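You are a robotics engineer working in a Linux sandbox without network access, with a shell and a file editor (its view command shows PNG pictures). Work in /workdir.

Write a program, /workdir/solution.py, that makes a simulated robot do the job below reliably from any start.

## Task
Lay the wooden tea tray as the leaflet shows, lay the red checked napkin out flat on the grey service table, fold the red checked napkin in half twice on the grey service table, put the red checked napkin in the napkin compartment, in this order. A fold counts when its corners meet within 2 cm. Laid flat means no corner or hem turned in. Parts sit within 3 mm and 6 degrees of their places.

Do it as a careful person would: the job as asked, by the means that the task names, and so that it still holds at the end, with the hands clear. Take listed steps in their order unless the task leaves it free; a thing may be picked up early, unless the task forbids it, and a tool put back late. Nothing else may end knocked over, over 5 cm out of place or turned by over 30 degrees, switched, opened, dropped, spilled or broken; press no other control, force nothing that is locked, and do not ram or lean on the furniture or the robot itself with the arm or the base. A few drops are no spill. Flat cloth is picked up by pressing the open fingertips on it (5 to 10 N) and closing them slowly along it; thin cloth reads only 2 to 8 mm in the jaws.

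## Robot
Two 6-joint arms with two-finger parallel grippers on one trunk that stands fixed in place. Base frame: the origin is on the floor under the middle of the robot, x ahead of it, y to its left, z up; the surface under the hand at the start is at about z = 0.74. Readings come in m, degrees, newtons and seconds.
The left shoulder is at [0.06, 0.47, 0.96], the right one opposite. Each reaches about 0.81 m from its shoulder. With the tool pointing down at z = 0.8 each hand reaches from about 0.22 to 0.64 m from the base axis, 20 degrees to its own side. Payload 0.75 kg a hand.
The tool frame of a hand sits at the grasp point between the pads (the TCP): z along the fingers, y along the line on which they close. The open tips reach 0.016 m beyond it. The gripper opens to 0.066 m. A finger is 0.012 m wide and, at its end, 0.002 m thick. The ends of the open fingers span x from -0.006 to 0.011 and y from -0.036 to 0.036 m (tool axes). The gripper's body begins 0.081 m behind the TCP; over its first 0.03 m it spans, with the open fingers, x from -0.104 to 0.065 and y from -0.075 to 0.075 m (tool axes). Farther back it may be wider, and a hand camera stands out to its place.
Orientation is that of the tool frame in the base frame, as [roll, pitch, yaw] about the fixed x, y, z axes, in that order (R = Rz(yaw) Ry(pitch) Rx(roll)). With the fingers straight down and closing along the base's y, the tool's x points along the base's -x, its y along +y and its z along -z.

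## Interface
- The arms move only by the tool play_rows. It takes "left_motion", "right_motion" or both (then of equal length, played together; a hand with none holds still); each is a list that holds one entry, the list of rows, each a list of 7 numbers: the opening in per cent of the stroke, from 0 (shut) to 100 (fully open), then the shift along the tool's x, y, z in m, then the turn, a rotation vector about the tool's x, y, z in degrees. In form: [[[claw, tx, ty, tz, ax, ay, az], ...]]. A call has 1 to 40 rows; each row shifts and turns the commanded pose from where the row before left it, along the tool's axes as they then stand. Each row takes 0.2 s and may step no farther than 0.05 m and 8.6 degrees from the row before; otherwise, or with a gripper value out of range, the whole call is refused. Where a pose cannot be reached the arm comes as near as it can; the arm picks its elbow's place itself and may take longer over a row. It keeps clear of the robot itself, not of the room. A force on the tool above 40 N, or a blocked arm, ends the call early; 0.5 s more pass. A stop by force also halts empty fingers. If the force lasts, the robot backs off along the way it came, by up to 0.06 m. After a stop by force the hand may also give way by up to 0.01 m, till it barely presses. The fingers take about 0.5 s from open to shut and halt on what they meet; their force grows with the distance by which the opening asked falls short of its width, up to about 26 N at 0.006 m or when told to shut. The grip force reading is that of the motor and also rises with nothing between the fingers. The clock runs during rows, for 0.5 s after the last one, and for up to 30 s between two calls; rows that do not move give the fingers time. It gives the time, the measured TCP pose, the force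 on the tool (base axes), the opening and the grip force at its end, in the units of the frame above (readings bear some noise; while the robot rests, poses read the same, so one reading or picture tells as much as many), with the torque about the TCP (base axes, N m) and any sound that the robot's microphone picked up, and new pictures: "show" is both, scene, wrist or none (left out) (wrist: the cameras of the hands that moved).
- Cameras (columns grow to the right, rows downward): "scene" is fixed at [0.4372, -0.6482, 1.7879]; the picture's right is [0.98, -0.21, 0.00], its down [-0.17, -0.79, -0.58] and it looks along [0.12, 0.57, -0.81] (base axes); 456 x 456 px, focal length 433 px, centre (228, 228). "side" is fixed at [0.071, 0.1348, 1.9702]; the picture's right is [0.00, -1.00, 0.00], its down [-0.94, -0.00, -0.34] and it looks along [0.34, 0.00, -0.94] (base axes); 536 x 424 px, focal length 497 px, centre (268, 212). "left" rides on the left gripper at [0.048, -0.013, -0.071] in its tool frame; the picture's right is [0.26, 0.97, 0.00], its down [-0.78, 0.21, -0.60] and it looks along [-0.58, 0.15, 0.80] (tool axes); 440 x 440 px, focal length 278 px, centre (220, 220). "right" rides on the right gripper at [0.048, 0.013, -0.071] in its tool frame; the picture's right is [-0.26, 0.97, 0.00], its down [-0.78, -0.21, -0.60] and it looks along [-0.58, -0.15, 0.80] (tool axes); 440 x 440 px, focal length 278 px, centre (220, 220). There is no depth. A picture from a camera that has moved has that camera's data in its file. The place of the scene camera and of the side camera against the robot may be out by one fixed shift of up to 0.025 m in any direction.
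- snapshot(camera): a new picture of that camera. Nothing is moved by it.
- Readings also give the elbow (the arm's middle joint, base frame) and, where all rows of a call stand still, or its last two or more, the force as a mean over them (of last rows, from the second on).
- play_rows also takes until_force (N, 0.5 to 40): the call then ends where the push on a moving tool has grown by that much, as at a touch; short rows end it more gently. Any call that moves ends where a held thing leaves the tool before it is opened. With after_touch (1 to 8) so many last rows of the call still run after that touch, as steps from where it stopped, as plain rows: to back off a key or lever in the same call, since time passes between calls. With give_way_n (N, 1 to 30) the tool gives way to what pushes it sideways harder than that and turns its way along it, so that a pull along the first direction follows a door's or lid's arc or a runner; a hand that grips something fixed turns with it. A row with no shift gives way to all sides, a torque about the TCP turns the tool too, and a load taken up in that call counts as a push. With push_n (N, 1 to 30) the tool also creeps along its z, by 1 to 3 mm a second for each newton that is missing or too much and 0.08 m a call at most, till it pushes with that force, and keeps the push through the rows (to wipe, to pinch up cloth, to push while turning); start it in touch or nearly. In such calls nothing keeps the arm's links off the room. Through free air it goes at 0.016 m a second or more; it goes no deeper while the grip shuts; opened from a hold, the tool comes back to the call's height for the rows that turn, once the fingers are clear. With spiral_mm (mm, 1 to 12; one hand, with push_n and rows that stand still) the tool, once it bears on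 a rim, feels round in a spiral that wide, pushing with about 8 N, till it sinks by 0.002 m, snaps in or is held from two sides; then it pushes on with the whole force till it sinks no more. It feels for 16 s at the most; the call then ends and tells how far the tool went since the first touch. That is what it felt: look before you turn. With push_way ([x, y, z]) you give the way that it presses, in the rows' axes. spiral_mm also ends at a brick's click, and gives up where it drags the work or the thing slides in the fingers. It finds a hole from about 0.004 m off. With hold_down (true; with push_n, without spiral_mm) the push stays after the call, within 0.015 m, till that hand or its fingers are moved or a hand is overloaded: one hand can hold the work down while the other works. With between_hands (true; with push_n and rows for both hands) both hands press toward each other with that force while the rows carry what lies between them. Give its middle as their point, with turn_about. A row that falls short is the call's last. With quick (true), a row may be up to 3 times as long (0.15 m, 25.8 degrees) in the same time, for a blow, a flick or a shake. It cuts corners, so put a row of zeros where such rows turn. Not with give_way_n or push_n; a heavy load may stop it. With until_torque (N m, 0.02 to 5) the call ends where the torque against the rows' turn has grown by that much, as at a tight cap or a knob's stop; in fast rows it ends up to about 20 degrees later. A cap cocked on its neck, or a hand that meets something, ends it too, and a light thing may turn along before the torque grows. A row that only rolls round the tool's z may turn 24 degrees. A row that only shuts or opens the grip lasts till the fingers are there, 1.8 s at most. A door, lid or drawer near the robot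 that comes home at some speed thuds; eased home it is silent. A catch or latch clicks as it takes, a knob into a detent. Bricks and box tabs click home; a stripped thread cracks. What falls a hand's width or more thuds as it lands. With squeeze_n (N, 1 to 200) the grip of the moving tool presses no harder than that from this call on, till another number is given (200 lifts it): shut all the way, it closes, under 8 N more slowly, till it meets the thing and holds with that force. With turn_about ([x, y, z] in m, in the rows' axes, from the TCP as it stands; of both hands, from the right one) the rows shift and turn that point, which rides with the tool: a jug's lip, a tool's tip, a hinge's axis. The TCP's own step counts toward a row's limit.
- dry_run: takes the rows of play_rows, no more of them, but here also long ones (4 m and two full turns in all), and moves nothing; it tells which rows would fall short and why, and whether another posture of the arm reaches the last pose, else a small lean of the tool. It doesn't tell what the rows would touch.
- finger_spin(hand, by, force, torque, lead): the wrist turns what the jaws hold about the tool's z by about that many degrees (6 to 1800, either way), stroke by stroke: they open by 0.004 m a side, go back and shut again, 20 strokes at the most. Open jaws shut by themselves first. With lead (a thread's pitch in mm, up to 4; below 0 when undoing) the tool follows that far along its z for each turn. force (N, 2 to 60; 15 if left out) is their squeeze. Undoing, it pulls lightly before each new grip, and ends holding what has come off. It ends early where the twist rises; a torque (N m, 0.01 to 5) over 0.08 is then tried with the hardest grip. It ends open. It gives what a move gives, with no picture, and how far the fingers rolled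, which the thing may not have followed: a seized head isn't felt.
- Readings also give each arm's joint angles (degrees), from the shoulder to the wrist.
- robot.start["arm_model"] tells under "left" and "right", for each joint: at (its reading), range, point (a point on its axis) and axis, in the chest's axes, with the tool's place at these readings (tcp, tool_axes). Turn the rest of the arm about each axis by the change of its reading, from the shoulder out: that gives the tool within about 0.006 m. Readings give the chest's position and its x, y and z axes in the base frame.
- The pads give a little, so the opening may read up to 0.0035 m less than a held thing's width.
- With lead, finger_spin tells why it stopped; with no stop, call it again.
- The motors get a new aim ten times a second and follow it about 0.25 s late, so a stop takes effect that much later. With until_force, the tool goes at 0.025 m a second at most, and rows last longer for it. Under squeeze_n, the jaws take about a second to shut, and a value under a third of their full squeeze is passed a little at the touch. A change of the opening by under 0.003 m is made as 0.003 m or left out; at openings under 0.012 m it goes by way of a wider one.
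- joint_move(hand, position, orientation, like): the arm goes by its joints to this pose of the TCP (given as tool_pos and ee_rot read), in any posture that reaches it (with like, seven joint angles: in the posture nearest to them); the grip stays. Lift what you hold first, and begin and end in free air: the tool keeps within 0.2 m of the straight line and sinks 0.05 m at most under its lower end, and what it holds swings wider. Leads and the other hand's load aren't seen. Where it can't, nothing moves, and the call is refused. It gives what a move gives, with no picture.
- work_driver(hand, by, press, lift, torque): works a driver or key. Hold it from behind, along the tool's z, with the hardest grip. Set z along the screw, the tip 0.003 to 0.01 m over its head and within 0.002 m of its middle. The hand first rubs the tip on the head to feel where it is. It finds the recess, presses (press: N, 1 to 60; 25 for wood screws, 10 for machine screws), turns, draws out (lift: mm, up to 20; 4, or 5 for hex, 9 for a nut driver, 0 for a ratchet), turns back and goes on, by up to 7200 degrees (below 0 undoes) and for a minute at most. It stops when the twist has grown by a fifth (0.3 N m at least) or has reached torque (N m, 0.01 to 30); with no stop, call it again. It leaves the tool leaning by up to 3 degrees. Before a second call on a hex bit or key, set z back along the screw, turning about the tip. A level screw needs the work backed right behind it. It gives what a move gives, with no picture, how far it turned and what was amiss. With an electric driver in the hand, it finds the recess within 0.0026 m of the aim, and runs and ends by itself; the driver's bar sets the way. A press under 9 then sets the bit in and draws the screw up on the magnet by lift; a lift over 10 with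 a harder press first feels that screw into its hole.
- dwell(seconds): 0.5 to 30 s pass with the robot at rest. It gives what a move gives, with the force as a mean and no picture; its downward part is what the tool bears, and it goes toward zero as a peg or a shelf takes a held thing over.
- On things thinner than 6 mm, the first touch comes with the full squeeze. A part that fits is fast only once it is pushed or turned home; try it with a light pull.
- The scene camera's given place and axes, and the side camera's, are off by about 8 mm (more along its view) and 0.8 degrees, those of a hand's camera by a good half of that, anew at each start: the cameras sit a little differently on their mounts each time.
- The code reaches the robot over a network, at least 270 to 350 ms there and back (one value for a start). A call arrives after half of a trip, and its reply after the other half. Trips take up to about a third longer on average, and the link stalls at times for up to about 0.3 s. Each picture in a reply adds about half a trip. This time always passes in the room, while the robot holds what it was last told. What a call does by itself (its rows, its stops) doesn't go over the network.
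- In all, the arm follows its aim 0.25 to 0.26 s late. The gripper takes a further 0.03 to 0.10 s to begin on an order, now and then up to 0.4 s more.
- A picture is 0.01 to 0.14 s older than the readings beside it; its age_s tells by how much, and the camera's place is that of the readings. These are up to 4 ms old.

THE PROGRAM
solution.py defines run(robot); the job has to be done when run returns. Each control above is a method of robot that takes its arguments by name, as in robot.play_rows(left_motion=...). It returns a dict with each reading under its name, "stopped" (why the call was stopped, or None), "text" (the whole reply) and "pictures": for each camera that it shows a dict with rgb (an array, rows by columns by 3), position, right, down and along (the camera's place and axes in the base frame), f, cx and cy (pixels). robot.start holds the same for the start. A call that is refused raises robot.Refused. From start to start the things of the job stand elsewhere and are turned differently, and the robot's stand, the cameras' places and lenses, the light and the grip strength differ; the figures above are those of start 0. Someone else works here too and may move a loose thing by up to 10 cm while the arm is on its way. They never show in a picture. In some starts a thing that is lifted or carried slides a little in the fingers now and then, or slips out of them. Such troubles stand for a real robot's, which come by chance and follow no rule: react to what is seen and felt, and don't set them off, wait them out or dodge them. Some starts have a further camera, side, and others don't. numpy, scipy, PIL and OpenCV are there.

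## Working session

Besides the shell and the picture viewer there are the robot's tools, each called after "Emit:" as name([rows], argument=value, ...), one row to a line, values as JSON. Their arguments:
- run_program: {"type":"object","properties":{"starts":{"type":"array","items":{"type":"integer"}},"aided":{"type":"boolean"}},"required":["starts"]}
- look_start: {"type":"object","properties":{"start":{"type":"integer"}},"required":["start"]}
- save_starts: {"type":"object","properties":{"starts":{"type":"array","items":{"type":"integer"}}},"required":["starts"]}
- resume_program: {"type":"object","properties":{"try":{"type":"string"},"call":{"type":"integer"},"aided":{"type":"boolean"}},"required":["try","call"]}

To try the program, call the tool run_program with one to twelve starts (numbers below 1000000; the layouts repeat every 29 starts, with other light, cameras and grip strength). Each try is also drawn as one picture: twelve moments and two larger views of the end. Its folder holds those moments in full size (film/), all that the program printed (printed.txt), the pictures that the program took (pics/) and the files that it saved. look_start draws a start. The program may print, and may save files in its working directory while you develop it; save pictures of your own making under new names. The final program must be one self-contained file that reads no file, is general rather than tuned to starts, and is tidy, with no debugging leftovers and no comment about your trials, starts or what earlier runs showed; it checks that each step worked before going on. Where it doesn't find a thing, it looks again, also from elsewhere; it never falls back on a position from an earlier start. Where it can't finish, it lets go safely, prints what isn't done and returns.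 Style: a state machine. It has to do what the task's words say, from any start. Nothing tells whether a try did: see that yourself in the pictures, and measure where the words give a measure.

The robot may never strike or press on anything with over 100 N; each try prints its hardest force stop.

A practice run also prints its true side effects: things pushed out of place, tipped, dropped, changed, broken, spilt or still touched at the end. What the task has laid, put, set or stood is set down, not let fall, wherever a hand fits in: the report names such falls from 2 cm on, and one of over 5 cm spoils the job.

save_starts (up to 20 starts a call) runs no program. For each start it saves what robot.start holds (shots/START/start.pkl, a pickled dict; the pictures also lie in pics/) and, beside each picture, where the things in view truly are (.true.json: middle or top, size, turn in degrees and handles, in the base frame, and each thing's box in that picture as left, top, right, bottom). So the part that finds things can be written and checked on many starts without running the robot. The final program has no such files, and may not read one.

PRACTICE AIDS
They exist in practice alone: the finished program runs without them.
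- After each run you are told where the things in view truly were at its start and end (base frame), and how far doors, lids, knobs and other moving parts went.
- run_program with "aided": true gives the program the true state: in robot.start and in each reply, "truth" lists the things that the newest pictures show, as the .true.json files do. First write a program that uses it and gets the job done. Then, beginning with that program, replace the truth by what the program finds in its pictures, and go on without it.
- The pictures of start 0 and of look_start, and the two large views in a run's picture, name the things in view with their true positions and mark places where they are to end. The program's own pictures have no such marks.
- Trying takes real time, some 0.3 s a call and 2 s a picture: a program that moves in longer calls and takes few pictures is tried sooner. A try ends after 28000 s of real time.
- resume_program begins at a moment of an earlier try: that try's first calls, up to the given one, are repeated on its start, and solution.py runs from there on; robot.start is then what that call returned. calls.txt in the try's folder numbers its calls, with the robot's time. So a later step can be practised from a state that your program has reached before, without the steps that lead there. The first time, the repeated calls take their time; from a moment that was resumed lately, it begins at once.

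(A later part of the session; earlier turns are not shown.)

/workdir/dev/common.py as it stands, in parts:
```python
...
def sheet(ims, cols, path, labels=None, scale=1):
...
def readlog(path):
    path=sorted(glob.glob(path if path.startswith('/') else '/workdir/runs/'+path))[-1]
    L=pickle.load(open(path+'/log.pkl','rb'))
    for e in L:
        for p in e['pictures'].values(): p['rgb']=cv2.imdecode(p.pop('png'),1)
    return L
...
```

```bash
cd /workdir/dev/src; cat f_napkin.py g_folding.py a_base.py
```

```text
# ---------------------------------------------------------------- seeing the napkin

NAPKIN_SIDE, STRIPE_WIDTH = 0.322, 0.008


def disc(radius):
    size = 2 * int(round(radius)) + 1
    return cv2.getStructuringElement(cv2.MORPH_ELLIPSE, (size, size))


def largest_patch(mask):
    labels, count = ndimage.label(mask)
    if count == 0:
        return mask.astype(bool)
    return labels == 1 + np.argmax(np.bincount(labels.ravel())[1:])


def red_and_pale(view, plan, clear):
    """Two maps over a plan, each 1 at its threshold: the napkin's red checks, and its pale stripes and hem."""
    smooth = np.log(cv2.GaussianBlur(view.rgb.astype(np.float32), (0, 0), 0.8) + 4)
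    pixels = view.project(plan.points)
    colour = np.dstack([sample(smooth[..., k], pixels) for k in range(3)])
    r, g, b = np.moveaxis(colour, 2, 0)
    rough = ((r - g) - 1.5 * np.maximum(g - b, 0) > 0.3) & clear
    gap = plan.cell * ndimage.distance_transform_edt(~(rough | ((r - b > 0.35) & clear)))
    around = (gap > 0.015) & (gap < 0.05) & clear
    table = np.median(colour[around], 0) if around.any() else np.full(3, np.median(g))
    r, g, b = np.moveaxis(colour - table, 2, 0)
    return ((r - g) - 2 * np.maximum(g - b, 0)) / 0.35, (r + (r - g) - 2 * np.maximum(g - b - 0.1, 0)) / 0.35


class Cloth:
    """The napkin's footprint on a level plane round a point, put together from one or more pictures.

    What is pale counts as its hem up to a given distance from the red checks.
    """

    def __init__(self, views, near, span=0.36, z=TABLE_Z + 0.001, hem=0.02):
        self.plan = plan = Plan(near[:2] - span, near[:2] + span, 0.0015, z)
        weight, red, pale = 1e-6, 0.0, 0.0
        for view in views:
            sight, clear = plan.points - view.camera.p, plan.laid(view, view.clear) > 0.99
            share = clear * (-sight[..., 2] / np.sum(sight ** 2, -1) ** 1.5) ** 2
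            maps = np.clip(red_and_pale(view, plan, clear), -1, 2)
            weight, red, pale = weight + share, red + share * maps[0], pale + share * maps[1]
        self.seen, self.red, self.pale = weight > 1e-3, red / weight, pale / weight
        checks = cv2.morphologyEx((self.red > 1).astype(np.uint8), cv2.MORPH_OPEN, disc(1))
        core = largest_patch(cv2.morphologyEx(checks, cv2.MORPH_CLOSE, disc(7)))
        border = (ndimage.distance_transform_edt(~core) < hem / plan.cell) & (self.pale > 1)
        whole = cv2.morphologyEx((core | border).astype(np.uint8), cv2.MORPH_CLOSE, disc(2))
        self.mask = ndimage.binary_fill_holes(largest_patch(cv2.morphologyEx(whole, cv2.MORPH_OPEN, disc(2))))
        self.area = self.mask.sum() * plan.cell ** 2
        if self.area < 0.001:
            raise Trouble("the napkin is not in sight")
        contour = max(cv2.findContours(self.mask.astype(np.uint8), cv2.RETR_EXTERNAL, cv2.CHAIN_APPROX_NONE)[0], key=len)
        self.rim = plan.at(contour[:, 0, ::-1])
        middle, _, angle = cv2.minAreaRect(self.rim[:, :2].astype(np.float32))
        self.centre, self.yaw = at_height(middle, TABLE_Z), wrap(angle, 90)
        self.size = np.ptp(self.rim @ spin(self.yaw), axis=0)[:2]
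        self.corners = np.array([self.corner(self.yaw + diagonal) for diagonal in (45, 135, 225, 315)])
        self.hidden = ndimage.binary_dilation(~self.seen, iterations=3)[tuple(contour[:, 0, ::-1].T)]

    @property
    def pose(self):
        """The middle of its corners, and the turn of its sides."""
        sides = np.roll(self.corners, -1, 0) - self.corners
        askew = [wrap(bearing(side) - self.yaw, 90) for side in sides]
        return Pose(at_height(self.corners.mean(0), TABLE_Z), spin(self.yaw + np.median(askew)))

    @property
    def sides(self):
        """The lengths of its left, near, right and far sides."""
        return np.linalg.norm(np.roll(self.corners, -1, 0) - self.corners, axis=1)

    def is_folded(self, times):
        """Whether it has the area and the outline of the napkin folded in half so many times."""
        ideal = NAPKIN_SIDE / np.array([2, times])
        return self.area < 1.2 * ideal.prod() and np.abs(np.sort(self.size) - ideal - 0.005).max() < 0.025

    def gap_to(self, point):
        return -cv2.pointPolygonTest(self.rim[:, :2].astype(np.float32), tuple(map(float, point[:2])), True)

    def corner(self, diagonal):
        """Where the two stretches of the rim meet that run up to its farthest point along a bearing."""
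        tip = self.rim[np.argmax(self.rim @ heading(diagonal))]
        away = self.rim - tip
        distance, side = np.linalg.norm(away, axis=1), away @ heading(diagonal + 90)
        normals, offsets = [], []
        for sign in (1, -1):
            points = self.rim[(distance > 0.008) & (distance < 0.05) & (sign * side > 0), :2]
            if len(points) < 5:
                return tip
            normal = np.linalg.svd(points - points.mean(0), full_matrices=False)[2][1]
            normals.append(normal)
            offsets.append(normal @ points.mean(0))
        crossing = at_height(np.linalg.lstsq(np.array(normals), np.array(offsets), rcond=None)[0], tip[2])
        return crossing if norm(crossing - tip) < 0.01 else tip

    def edge(self, start, way, breadth=0.025):
        """How far the cloth reaches from a point along a direction, and how wide a red strip runs along it there.

        The strip is the lower of two layers, showing beyond the pale hem of the upper one.
        """
        steps = np.arange(-0.08, 0.4, 0.0005)
        across = np.linspace(-breadth, breadth, 21)[:, None, None] * np.cross(UP, way)
        cells = self.plan.cells(start + steps[:, None] * way + across)[..., ::-1]
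        inside = sample(self.mask.astype(np.float32), cells) > 0.5
        lines, last = np.arange(len(cells)), np.max(np.arange(len(steps)) * inside, 1)
        beyond = cells[lines, np.minimum(last + 10, len(steps) - 1)]
        lines = lines[(last > 50) & (sample(self.seen.astype(np.float32), beyond) > 0.99)]
        if len(lines) < 4:
            raise Trouble("an edge of the napkin is hidden")
        inward = np.median(sample(self.red, cells[lines[:, None], last[lines, None] - np.arange(6, 50)]), 0)
        hem = inward < 0.6 * np.maximum.accumulate(np.maximum(inward, 1.5))
        return float(np.median(steps[last[lines]])), 0.0005 * (6 + np.argmax(np.r_[hem, True]))


def stripe_beside(view, point, way, band, window=0.019):
    """How far left of a line the nearest pale stripe runs, over a stretch of that line, and how plain it is."""
    step, half = 0.00025, 16
    offsets = np.arange(-window - 2 * half * step, window + (2 * half + 0.5) * step, step)
    pixels = view.project(at_height(point, TABLE_Z + 0.002) + offsets[:, None] * np.cross(UP, way)
                          + np.linspace(*band, 9)[:, None, None] * way)
    colour = np.log(view.rgb.astype(np.float32) + 4)
    pale, clear = sample(colour[..., 1] - colour[..., 0], pixels), sample(view.clear, pixels) > 0.99
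    profile = np.where(clear.any(0), (pale * clear).sum(0) / np.maximum(clear.sum(0), 1), np.median(pale))
    score = np.convolve(profile, np.repeat([-1, 1, 1, -1], half) / (2 * half), "valid")
    return offsets[2 * half + np.argmax(score[:-1])], score.max()


# ---------------------------------------------------------------- hands on the table

def facing(forward, lean):
    """Tool axes with the camera behind, the fingers leaning forward, and the jaws closing across that."""
    return spin(forward) @ turn([0, -lean, 0]) @ DOWN


def toe(axes):
    """The point between the finger ends that meets the table first, in the tool frame."""
    return TIP - [0.005 * np.clip(axes[2, 0] / 0.1, -1, 1), 0, 0]


def standing_on(point, axes):
    return Pose(point - axes @ toe(axes), axes)
"""Lays the tea tray, folds the napkin twice and puts it in its compartment.

Lengths are in metres and angles in degrees, in the robot's base frame unless said otherwise.
"""
from collections import Counter
from contextlib import suppress
from dataclasses import dataclass, field, replace
from itertools import chain, product

import cv2
import numpy as np
from scipy import ndimage
from scipy.optimize import least_squares
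from scipy.spatial.transform import Rotation

HANDS = ("left", "right")
OTHER = dict(zip(HANDS, reversed(HANDS)))
UP = np.array([0.0, 0.0, 1.0])
TABLE_Z = 0.74


class Trouble(Exception):
    """A step did not work out; the state machine decides what follows."""


# ---------------------------------------------------------------- geometry

def turn(vector):
    return Rotation.from_rotvec(vector, degrees=True).as_matrix()


def turn_vector(matrix):
    return Rotation.from_matrix(matrix).as_rotvec(degrees=True)


def spin(angle):
    return turn(angle * UP)


def norm(vector):
    return float(np.linalg.norm(vector))


def unit(vector):
    return vector / np.maximum(np.linalg.norm(vector, axis=-1, keepdims=True), 1e-12)


def wrap(angle, period=360.0):
    return (angle + period / 2) % period - period / 2


def bearing(vector):
    return float(np.degrees(np.arctan2(vector[1], vector[0])))


def heading(angle):
    a = np.radians(angle)
    return np.stack([np.cos(a), np.sin(a), 0 * a], -1)


def at_height(point, z):
    return np.array([point[0], point[1], z])


def level(vector):
    return at_height(vector, 0.0)


def tilt_between(a, b):
    """The shortest turn that takes direction a to direction b, as a rotation vector."""
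    axis = np.cross(a, b)
    return unit(axis) * np.degrees(np.arctan2(norm(axis), a @ b))


@dataclass
class Pose:
    p: np.ndarray
    R: np.ndarray = field(default_factory=lambda: np.eye(3))

    def __matmul__(self, other):
        return Pose(self.p + self.R @ other.p, self.R @ other.R)

    def __call__(self, points):
        return self.p + np.asarray(points) @ self.R.T

    def inverse(self):
        return Pose(-self.R.T @ self.p, self.R.T)

    def shifted(self, by):
        return Pose(self.p + by, self.R)

    def raised(self, by):
        return self.shifted(by * UP)

    def turned(self, R, about):
        return Pose(about + R @ (self.p - about), R @ self.R)


def upright(pose):
    return Pose(pose.p, spin(bearing(pose.R[:, 0])))
```

```bash
cd /workdir/dev; cat > t_u2.py <<'E'
from common import *
import sys
ims=[];lab=[]
for s in sys.argv[2:]:
    L=readlog(f'{sys.argv[1]}_start{s}')
    es=[(k,e) for k,e in enumerate(L) if e['tag']=='fold_again' and e['pictures']]
    # first hover pic right, first snapshot right
    hov=[e for k,e in es if e['call']!='snapshot' and 'right' in e['pictures']][0]
    sn=[e for k,e in es if e['call']=='snapshot' and 'right' in e['pictures']][0]
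    k0=[k for k,e in es if e is sn][0]
    nxt=[e for e in L[k0:] if e['tag'].startswith('check') and 'right' in e['pictures'] or e['tag'].startswith('check') and 'left' in e['pictures']][0]
    for e,c in ((hov,'right'),(sn,'right'),(nxt,'right' if 'right' in nxt['pictures'] else 'left')):
        im=e['pictures'][c]['rgb']; ims.append(np.clip(im*(110/max(im.mean(),40))**.7,0,255).astype(np.uint8)); lab.append(f"{s} {e['n']}")
sheet(ims,3,'/workdir/view/a.png',lab)
E
python3 t_u2.py 038 205 214 204
```

```text
(no output)
```

View /workdir/view/a.png

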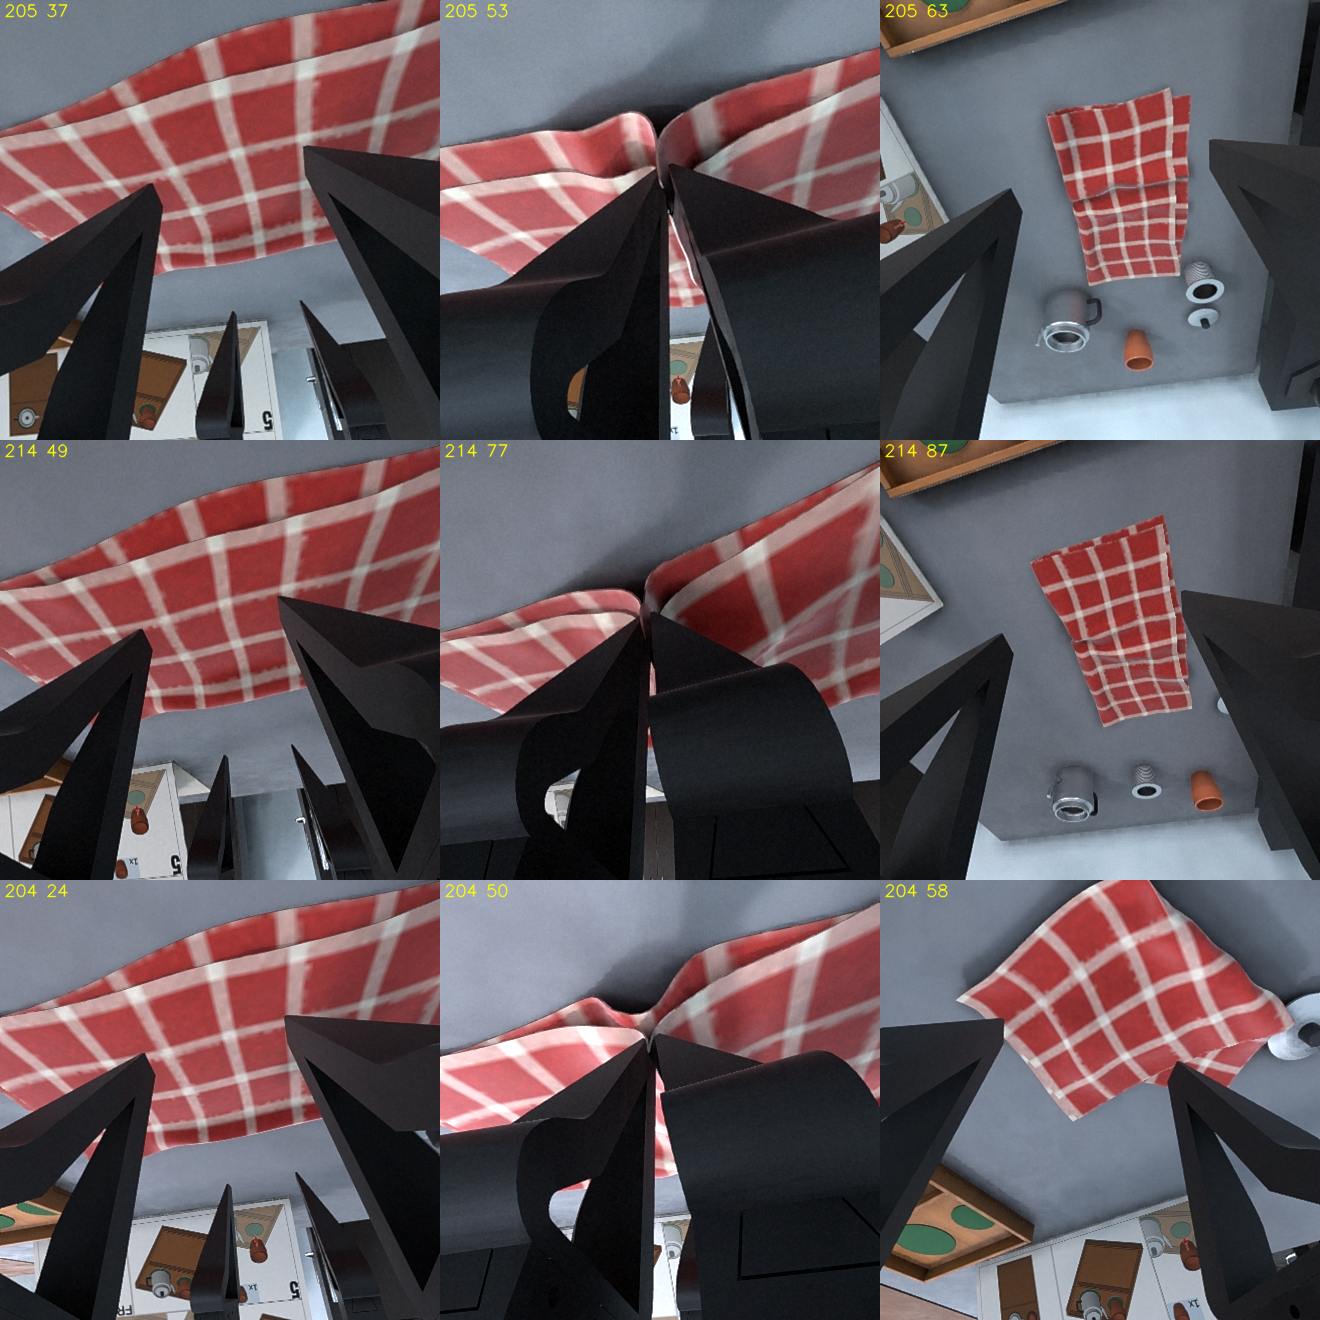

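```bash
cd /workdir/dev/src; cat d_arms.py i_handling.py
```

```text
# ---------------------------------------------------------------- the arms

UPPER_ARM, FOREARM, HAND_LENGTH = 0.3059, 0.3, 0.2
SHOULDERS = {"left": np.array([0.06, 0.47, 0.96]), "right": np.array([0.06, -0.47, 0.96])}
DOWN = np.diag([-1.0, 1.0, -1.0])
TRAVEL_HEIGHT = TABLE_Z + 0.135
PARKED = {"left": Pose(np.array([0.32, 0.42, 0.96]), DOWN), "right": Pose(np.array([0.30, -0.40, 0.96]), DOWN)}
ROW_LIMITS = (0.0495, 8.5)
TOOL_IN_WRIST = np.array([[0.0, 0.0, 1.0], [0.0, 1.0, 0.0], [-1.0, 0.0, 0.0]])


def joints_of(hand, pose):
    """Waist, upper arm elevation, elbow bend, forearm roll, wrist pitch and wrist roll for a tool pose."""
    wrist = pose.p - HAND_LENGTH * pose.R[:, 2] - SHOULDERS[hand]
    span = min(norm(wrist), UPPER_ARM + FOREARM - 1e-4)
    elevation = np.degrees(np.arcsin(unit(wrist)[2])
                           + np.arccos((UPPER_ARM ** 2 + span ** 2 - FOREARM ** 2) / (2 * UPPER_ARM * span)))
    bend = np.degrees(np.arccos((span ** 2 - UPPER_ARM ** 2 - FOREARM ** 2) / (2 * UPPER_ARM * FOREARM)))
    forearm = spin(bearing(wrist)) @ turn([0, bend - elevation, 0])
    wrist_angles = Rotation.from_matrix(forearm.T @ pose.R @ TOOL_IN_WRIST.T).as_euler("XYX", degrees=True)
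    return np.r_[bearing(wrist), elevation, bend, wrist_angles]


def pose_of(hand, joints):
    waist, elevation, bend = joints[:3]
    upper = spin(waist) @ turn([0, -elevation, 0])
    forearm = upper @ turn([0, bend, 0])
    R = forearm @ Rotation.from_euler("XYX", joints[3:], degrees=True).as_matrix() @ TOOL_IN_WRIST
    return Pose(SHOULDERS[hand] + UPPER_ARM * upper[:, 0] + FOREARM * forearm[:, 0] + HAND_LENGTH * R[:, 2], R)


def within_reach(hand, pose):
    """Whether the arm takes this pose with some room left in every joint."""
    waist, elevation, bend, roll, pitch, wrist_roll = joints_of(hand, pose)
    return (abs(waist) < 110 and 12 < elevation < 125 and 27 < bend < 150
            and abs(roll) < 100 and 18 < pitch < 119 and abs(wrist_roll) < 165)


def joint_lag(joints, direction):
    """How far the command has to lead the joints against sag and friction, by the way each last moved."""
    lever = np.cos(np.radians(joints[1]))
    friction = np.array([0.1, 0.39 + 0.55 * lever, 0.34, 0.15, 0.17, 0.1])
    return np.array([0, lever, 0, 0, 0, 0]) + friction * direction


def hand_axes(hand, point, lean=0.0, roll=0.0):
    """Fingers down, leaning away from the shoulder towards a point, rolled about their own axis."""
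    return spin(bearing(point - SHOULDERS[hand])) @ turn([0, -lean, 0]) @ spin(roll) @ DOWN


def between(hand, start, end, share):
    """A pose on the straight way between two; wide turns go the way round that the wrist allows."""
    point, change = start.p + share * (end.p - start.p), turn_vector(end.R @ start.R.T)
    first, last = joints_of(hand, start), joints_of(hand, end)
    if norm(change) > 60 or abs(last[5] - first[5]) > 120:
        return Pose(point, pose_of(hand, first + share * (last - first)).R)
    return Pose(point, turn(share * change) @ start.R)


def fine_enough(poses, step, angle):
    return all(norm(b.p - a.p) <= step and norm(turn_vector(b.R @ a.R.T)) <= angle for a, b in zip(poses, poses[1:]))


def still(opening):
    """A row that only sets the jaws."""
    return [100 * opening / FULL_OPENING] + 6 * [0]


class Arm:
    """One arm: its latest readings, its calibration and the state of its joints' friction."""

    def __init__(self, hand, start):
        self.hand = hand
        self.offsets, self.shift = np.zeros(6), np.zeros(3)
        self.direction = np.zeros(6)
        self.claw = FULL_OPENING
        self.read(start)
        given = self.reading.inverse() @ View(start["pictures"][hand]).camera
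        self.given_mount = self.mount = Pose(given.p, turn(turn_vector(given.R)))

    def read(self, reply):
        angles = Rotation.from_euler("xyz", reply[self.hand + "_ee_rot"], degrees=True)
        self.reading = Pose(np.array(reply[self.hand + "_tool_pos"], float), angles.as_matrix())
        self.opening = reply[self.hand + "_grip_width"]
        self.squeeze = reply[self.hand + "_finger_force"]
        self.force = np.array(reply[self.hand + "_wrist_force"], float)

    def pose_at(self, joints):
        return pose_of(self.hand, joints + self.offsets).shifted(self.shift)

    @property
    def pose(self):
        return self.pose_at(joints_of(self.hand, self.reading))

    def view(self, picture):
        view = View(picture, self.pose @ self.mount)
        hide_fingers(view, self.pose, self.opening)
        return view

    def rows(self, poses, opening):
        """The rows that take the tool through these true poses, and the joints' direction after each."""
        joints, direction = joints_of(self.hand, self.reading), self.direction
        command = pose_of(self.hand, joints + joint_lag(joints, direction))
        rows, directions = [], []
        for pose in poses:
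            wanted = joints_of(self.hand, pose.shifted(-self.shift)) - self.offsets
            direction, joints = np.clip(direction + (wanted - joints) / 0.06, -1, 1), wanted
            following = pose_of(self.hand, joints + joint_lag(joints, direction))
            step, command = command.inverse() @ following, following
            rows.append([100 * opening / FULL_OPENING, *step.p, *turn_vector(step.R)])
            directions.append(direction)
        return np.round(rows, 6), directions


class Rig:
    """The two arms and the calls that move them. Poses are true poses of the tool, by hand."""

    def __init__(self, robot):
        self.robot = robot
        self.arms = {hand: Arm(hand, robot.start) for hand in HANDS}
        self.views = {}

    def __getitem__(self, hand):
        return self.arms[hand]

    def play(self, rows, show=False, **options):
        """Plays rows by hand; gives the reason if the call was stopped."""
        motions = {hand + "_motion": [np.asarray(rows[hand], float).tolist()] for hand in rows}
        reply = self.robot.play_rows(**motions, show="wrist" if show else "none", **options)
        for arm in self.arms.values():
            arm.read(reply)
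        for hand in rows:
            self[hand].claw = rows[hand][-1][0] / 100 * FULL_OPENING
        self.views = {hand: self[hand].view(picture) for hand, picture in reply["pictures"].items()}
        return reply["stopped"]

    def plan_rows(self, paths, opening, step, rest, pace):
        poses = {hand: [self[hand].pose] for hand in paths}
        for leg in zip(*paths.values()):
            count = 1
            while True:
                legs = {hand: [between(hand, poses[hand][-1], end, share) for share in np.linspace(0, 1, count + 1)]
                        for hand, end in zip(paths, leg)}
                if count > 120 or all(fine_enough(part, pace * step, pace * 7) for part in legs.values()):
                    break
                count += 1 + count // 4
            for hand in paths:
                poses[hand] += legs[hand][1:]
        return {hand: self[hand].rows(route[1:] + rest * route[-1:], self[hand].claw if opening is None else opening)
                for hand, route in poses.items()}

    def follow(self, paths, opening=None, step=0.03, rest=0, show=False, **options):
        """Takes the hands through their lists of poses in step with each other."""
        for pace in (1.0, 0.75, 0.5):
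            plans = self.plan_rows(paths, opening, step, rest, pace)
            steps = np.concatenate([rows for rows, _ in plans.values()])[:, 1:].reshape(-1, 2, 3)
            if np.all(np.linalg.norm(steps, axis=2) < ROW_LIMITS):
                break
        total = len(steps) // len(paths)
        for part in np.array_split(np.arange(total), -(-total // 40)):
            stopped = self.play({hand: plans[hand][0][part] for hand in paths}, show and part[-1] == total - 1, **options)
            for hand in paths:
                self[hand].direction = plans[hand][1][part[-1]]
            if stopped:
                return stopped
        return None

    def go(self, hand, *poses, **options):
        return self.follow({hand: poses}, **options)

    def travel(self, hand, pose, **options):
        """Goes to a pose by a way that is high enough to pass over all that stands on the table."""
        ends = (self[hand].pose, pose)
        if norm(level(pose.p - ends[0].p)) > 0.02 or norm(turn_vector(pose.R @ ends[0].R.T)) > 10:
            ends = [end.raised(max(TRAVEL_HEIGHT - end.p[2], 0.0)) for end in ends]
        stops = [stop for stop, same in zip(ends, (self[hand].pose, pose)) if stop.p[2] > same.p[2] + 0.002]
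        stopped = self.go(hand, *stops, pose, step=0.04, **options)
        if stopped:
            raise Trouble(f"the {hand} hand was stopped on its way: {stopped}")

    def park(self, hand):
        if norm(self[hand].pose.p - PARKED[hand].p) > 0.03:
            self.travel(hand, PARKED[hand], opening=FULL_OPENING)

    def settle(self, goals, within=0.001, tries=5, **options):
        """Repeats a move until the readings agree with the goals."""
        for _ in range(tries):
            away = {hand: [goal] for hand, goal in goals.items() if norm(self[hand].pose.p - goal.p) > within
                    or norm(turn_vector(self[hand].pose.R @ goal.R.T)) > 500 * within}
            if not away or self.follow(away, rest=1, **options):
                return

    def grip(self, hands, opening, rows=3, **options):
        """Opens or shuts the fingers evenly over so many rows, with the hands at rest."""
        ramps = {hand: np.linspace(self[hand].claw, opening, rows + 1)[1:] for hand in hands}
        return self.play({hand: [still(width) for width in ramp] for hand, ramp in ramps.items()}, **options)

    def look(self, hand):
        return self[hand].view(self.robot.snapshot(camera=hand)["pictures"][hand])


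# ---------------------------------------------------------------- planning grips and ways

HAND_BALLS = np.array([[0, y, -0.095, 0.024] for y in (-0.052, -0.026, 0, 0.026, 0.052)]
                      + [[-0.045, 0, -0.105, 0.025], [-0.078, 0, -0.1, 0.03], [0.048, 0, -0.078, 0.022],
                         [0, 0, -0.135, 0.035], [0, 0, -0.17, 0.03], [0, 0, -0.2, 0.035]])
FINGER_BALLS = np.array([[0.003, 0.003, 0.008, 0.008], [0, 0.008, -0.012, 0.014], [-0.002, 0.013, -0.04, 0.022]])
PLATFORM_FRONT, PLATFORM_TOP = 0.178, 0.83
CARRY_HEIGHT = 0.036


def hand_balls(pose, opening):
    """Centres and radii of balls that cover a hand."""
    finger = FINGER_BALLS + [0, opening / 2, 0, 0]
    balls = np.concatenate([HAND_BALLS, finger, finger * [1, -1, 1, 1]])
    return pose(balls[:, :3]), balls[:, 3]


def part_balls(part, pose):
    """Centres and radii of balls that reach as low and as wide as a part."""
    along, radii = np.array(part.bulk).T
    return pose(np.stack([along, 0 * along, radii], 1)), radii


@dataclass
class Room:
    """What the hands have to keep clear of: the tray, and the parts that stand about."""
    tray: Pose
    parts: dict

    def without(self, *parts):
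        return Room(self.tray, {part: pose for part, pose in self.parts.items() if part not in parts})

    def rise(self, centres, radii, margin=0.012, extra=0.0):
        """How far balls have to be lifted to clear these, the robot's platform and the leaflet behind the tray."""
        local, reach = self.tray.inverse()(centres), radii + margin
        tops = [(centres[:, 0] - radii < PLATFORM_FRONT + margin / 2) * PLATFORM_TOP,
                (np.max(np.abs(local[:, :2]) - TRAY_HALF, 1) < reach) * (TABLE_Z + TRAY_HEIGHT),
                (centres[:, 1] < 0.12) * (TABLE_Z + 2.3 * (local[:, 0] + 0.65 * radii - TRAY_HALF[0] - 0.005))]
        for part, pose in self.parts.items():
            for centre, radius in zip(*part_balls(part, pose)):
                tops.append((np.linalg.norm((centres - centre)[:, :2], axis=1) < reach + radius) * (pose.p[2] + part.height))
        tops = np.max(tops, 0)
        return float(np.max((tops + reach + extra - centres[:, 2]) * (tops > TABLE_Z), initial=0.0))


def awkwardness(hand, pose, opening, room):
    """A cost for having the hand at a pose; infinite where it can't be there."""
    if not within_reach(hand, pose):
        return np.inf
    joints, (centres, radii) = joints_of(hand, pose), hand_balls(pose, opening)
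    outward = np.max(np.abs(centres[:, 1]) + radii) - max(0.6, abs(pose.p[1]) + 0.03)
    return (abs(joints[5]) / 90 + abs(joints[3]) / 30 + max(45 - joints[2], 0) / 10 + 100 * max(outward, 0)
            + 400 * room.rise(centres, radii, 0.008))


def best_viewpoint(arm, room, target, distance, roll=0):
    """A tool pose, near the given roll, from which the hand's camera looks down steeply on a point."""
    def cost(option):
        pose = aimed_at(arm, target, distance, *option)
        slant = np.degrees(np.arccos(unit((pose @ arm.mount).p - target)[2]))
        return (max(slant - 24, 0) / 5 + abs(option[0]) / 50 + abs(option[1] - roll) / 40
                + awkwardness(arm.hand, pose, FULL_OPENING, room))

    return aimed_at(arm, target, distance, *min(product(range(-20, 65, 5), range(-150, 151, 30)), key=cost))


def grip_pose(part, foot, forward, lean, side):
    """The tool's pose on a part. The pot is held by its wall, with one finger reaching down through its mouth."""
    axes = facing(forward, lean)
    if not part.grip_aside:
        return Pose(foot + part.grip_height * UP - axes @ TIP, axes)
    axes = turn(side * WALL_GRIP_TILT * heading(forward)) @ axes
    mouth = foot + part.rings[0][1] * UP + side * part.grip_aside * heading(forward + 90)
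    return Pose(mouth - axes @ (TIP - [0.001, 0, part.rings[0][1] - part.grip_height]), axes)


def plan_grip(hand, part, source, goal, room, keep_turn):
    """The tool's poses for taking a part at one pose and setting it down, upright, at another."""
    def costs(foot, lean, side, forwards, lift):
        poses = [grip_pose(part, foot, forward, lean, side) for forward in forwards]
        return poses, np.array([awkwardness(hand, pose, part.opening, room) if within_reach(hand, pose.raised(lift))
                                else np.inf for pose in poses])

    best, forwards = (np.inf, None, None), np.arange(-180, 180, 10)
    handle = bearing(source.R[:, 0])
    for lean, side in product(sorted(range(-20, 46, 5), key=abs), (1, -1) if part.grip_aside else (1,)):
        if abs(lean) / 6 > best[0]:
            break
        takes, taking = costs(source.p, lean, side, forwards, 0.055)
        puts, putting = costs(goal.p, lean, side, forwards + keep_turn * (bearing(goal.R[:, 0]) - handle), 0.06)
        if part.grip_aside:
            taking += np.maximum(np.abs(wrap(forwards - handle, 180)) - 48, 0)
        last = np.arange(len(forwards)) if keep_turn else np.full(len(forwards), np.argmin(putting))
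        total = abs(lean) / 6 + taking + putting[last]
        first = np.argmin(total)
        if total[first] < best[0]:
            best = total[first], takes[first], puts[last[first]]
    return best


def low_route(hand, part, held, start, end, room):
    """Poses that carry a part upright from start to end, round the other things and no higher than need be."""
    turning = wrap(bearing(end.R[:, 1]) - bearing(start.R[:, 1]))
    natural = joints_of(hand, end)[[0, 5]] - joints_of(hand, start)[[0, 5]]
    turning += 360 * np.round((natural[0] - natural[1] - turning) / 360)
    first, last, shares = (start @ held).p, (end @ held).p, np.linspace(0, 1, 25)
    across, best = unit(np.cross(UP, last - first)), (np.inf, None)
    for early, late in product((0, 0.06, -0.06, 0.12, -0.12, 0.2, -0.2), repeat=2):
        bow = 3 * shares * (1 - shares) * (early * (1 - shares) + late * shares)
        feet = at_height(first, TABLE_Z) + shares[:, None] * level(last - first) + bow[:, None] * across
        poses = [start.turned(spin(share * turning), first).shifted(foot - first) for share, foot in zip(shares, feet)]
        rises = [max(CARRY_HEIGHT, room.rise(*hand_balls(pose, part.width)),
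                     room.rise(*part_balls(part, pose @ held), extra=part.sag)) for pose in poses]
        gaps = np.linalg.norm(feet[:, None] - feet, axis=-1)
        rises = np.max(ndimage.maximum_filter1d(rises, 3) - 0.9 * gaps, 1)
        route = [pose.raised(rise) for pose, rise in zip(poses, rises)]
        cost = np.trace(gaps, 1) + 8 * rises.max() + 4 * rises.mean()
        if cost < best[0]:
            cost += 0.2 * sum(not within_reach(hand, pose) for pose in route)
            cost += 10 * max(np.abs(feet[1:-1, 1]).max() - 0.55, 0)
            best = min(best, (cost, route), key=lambda option: option[0])
    return thinned(best[1])


def thinned(route):
    """Leaves out the poses of a route that lie on the straight way between their neighbours."""
    kept = [route[0]]
    for pose, following in zip(route[1:], route[2:]):
        aside = norm(np.cross(pose.p - kept[-1].p, unit(following.p - kept[-1].p)))
        if aside > 0.0015 or norm(turn_vector(following.R @ kept[-1].R.T)) > 20:
            kept.append(pose)
    return kept + route[-1:]
```

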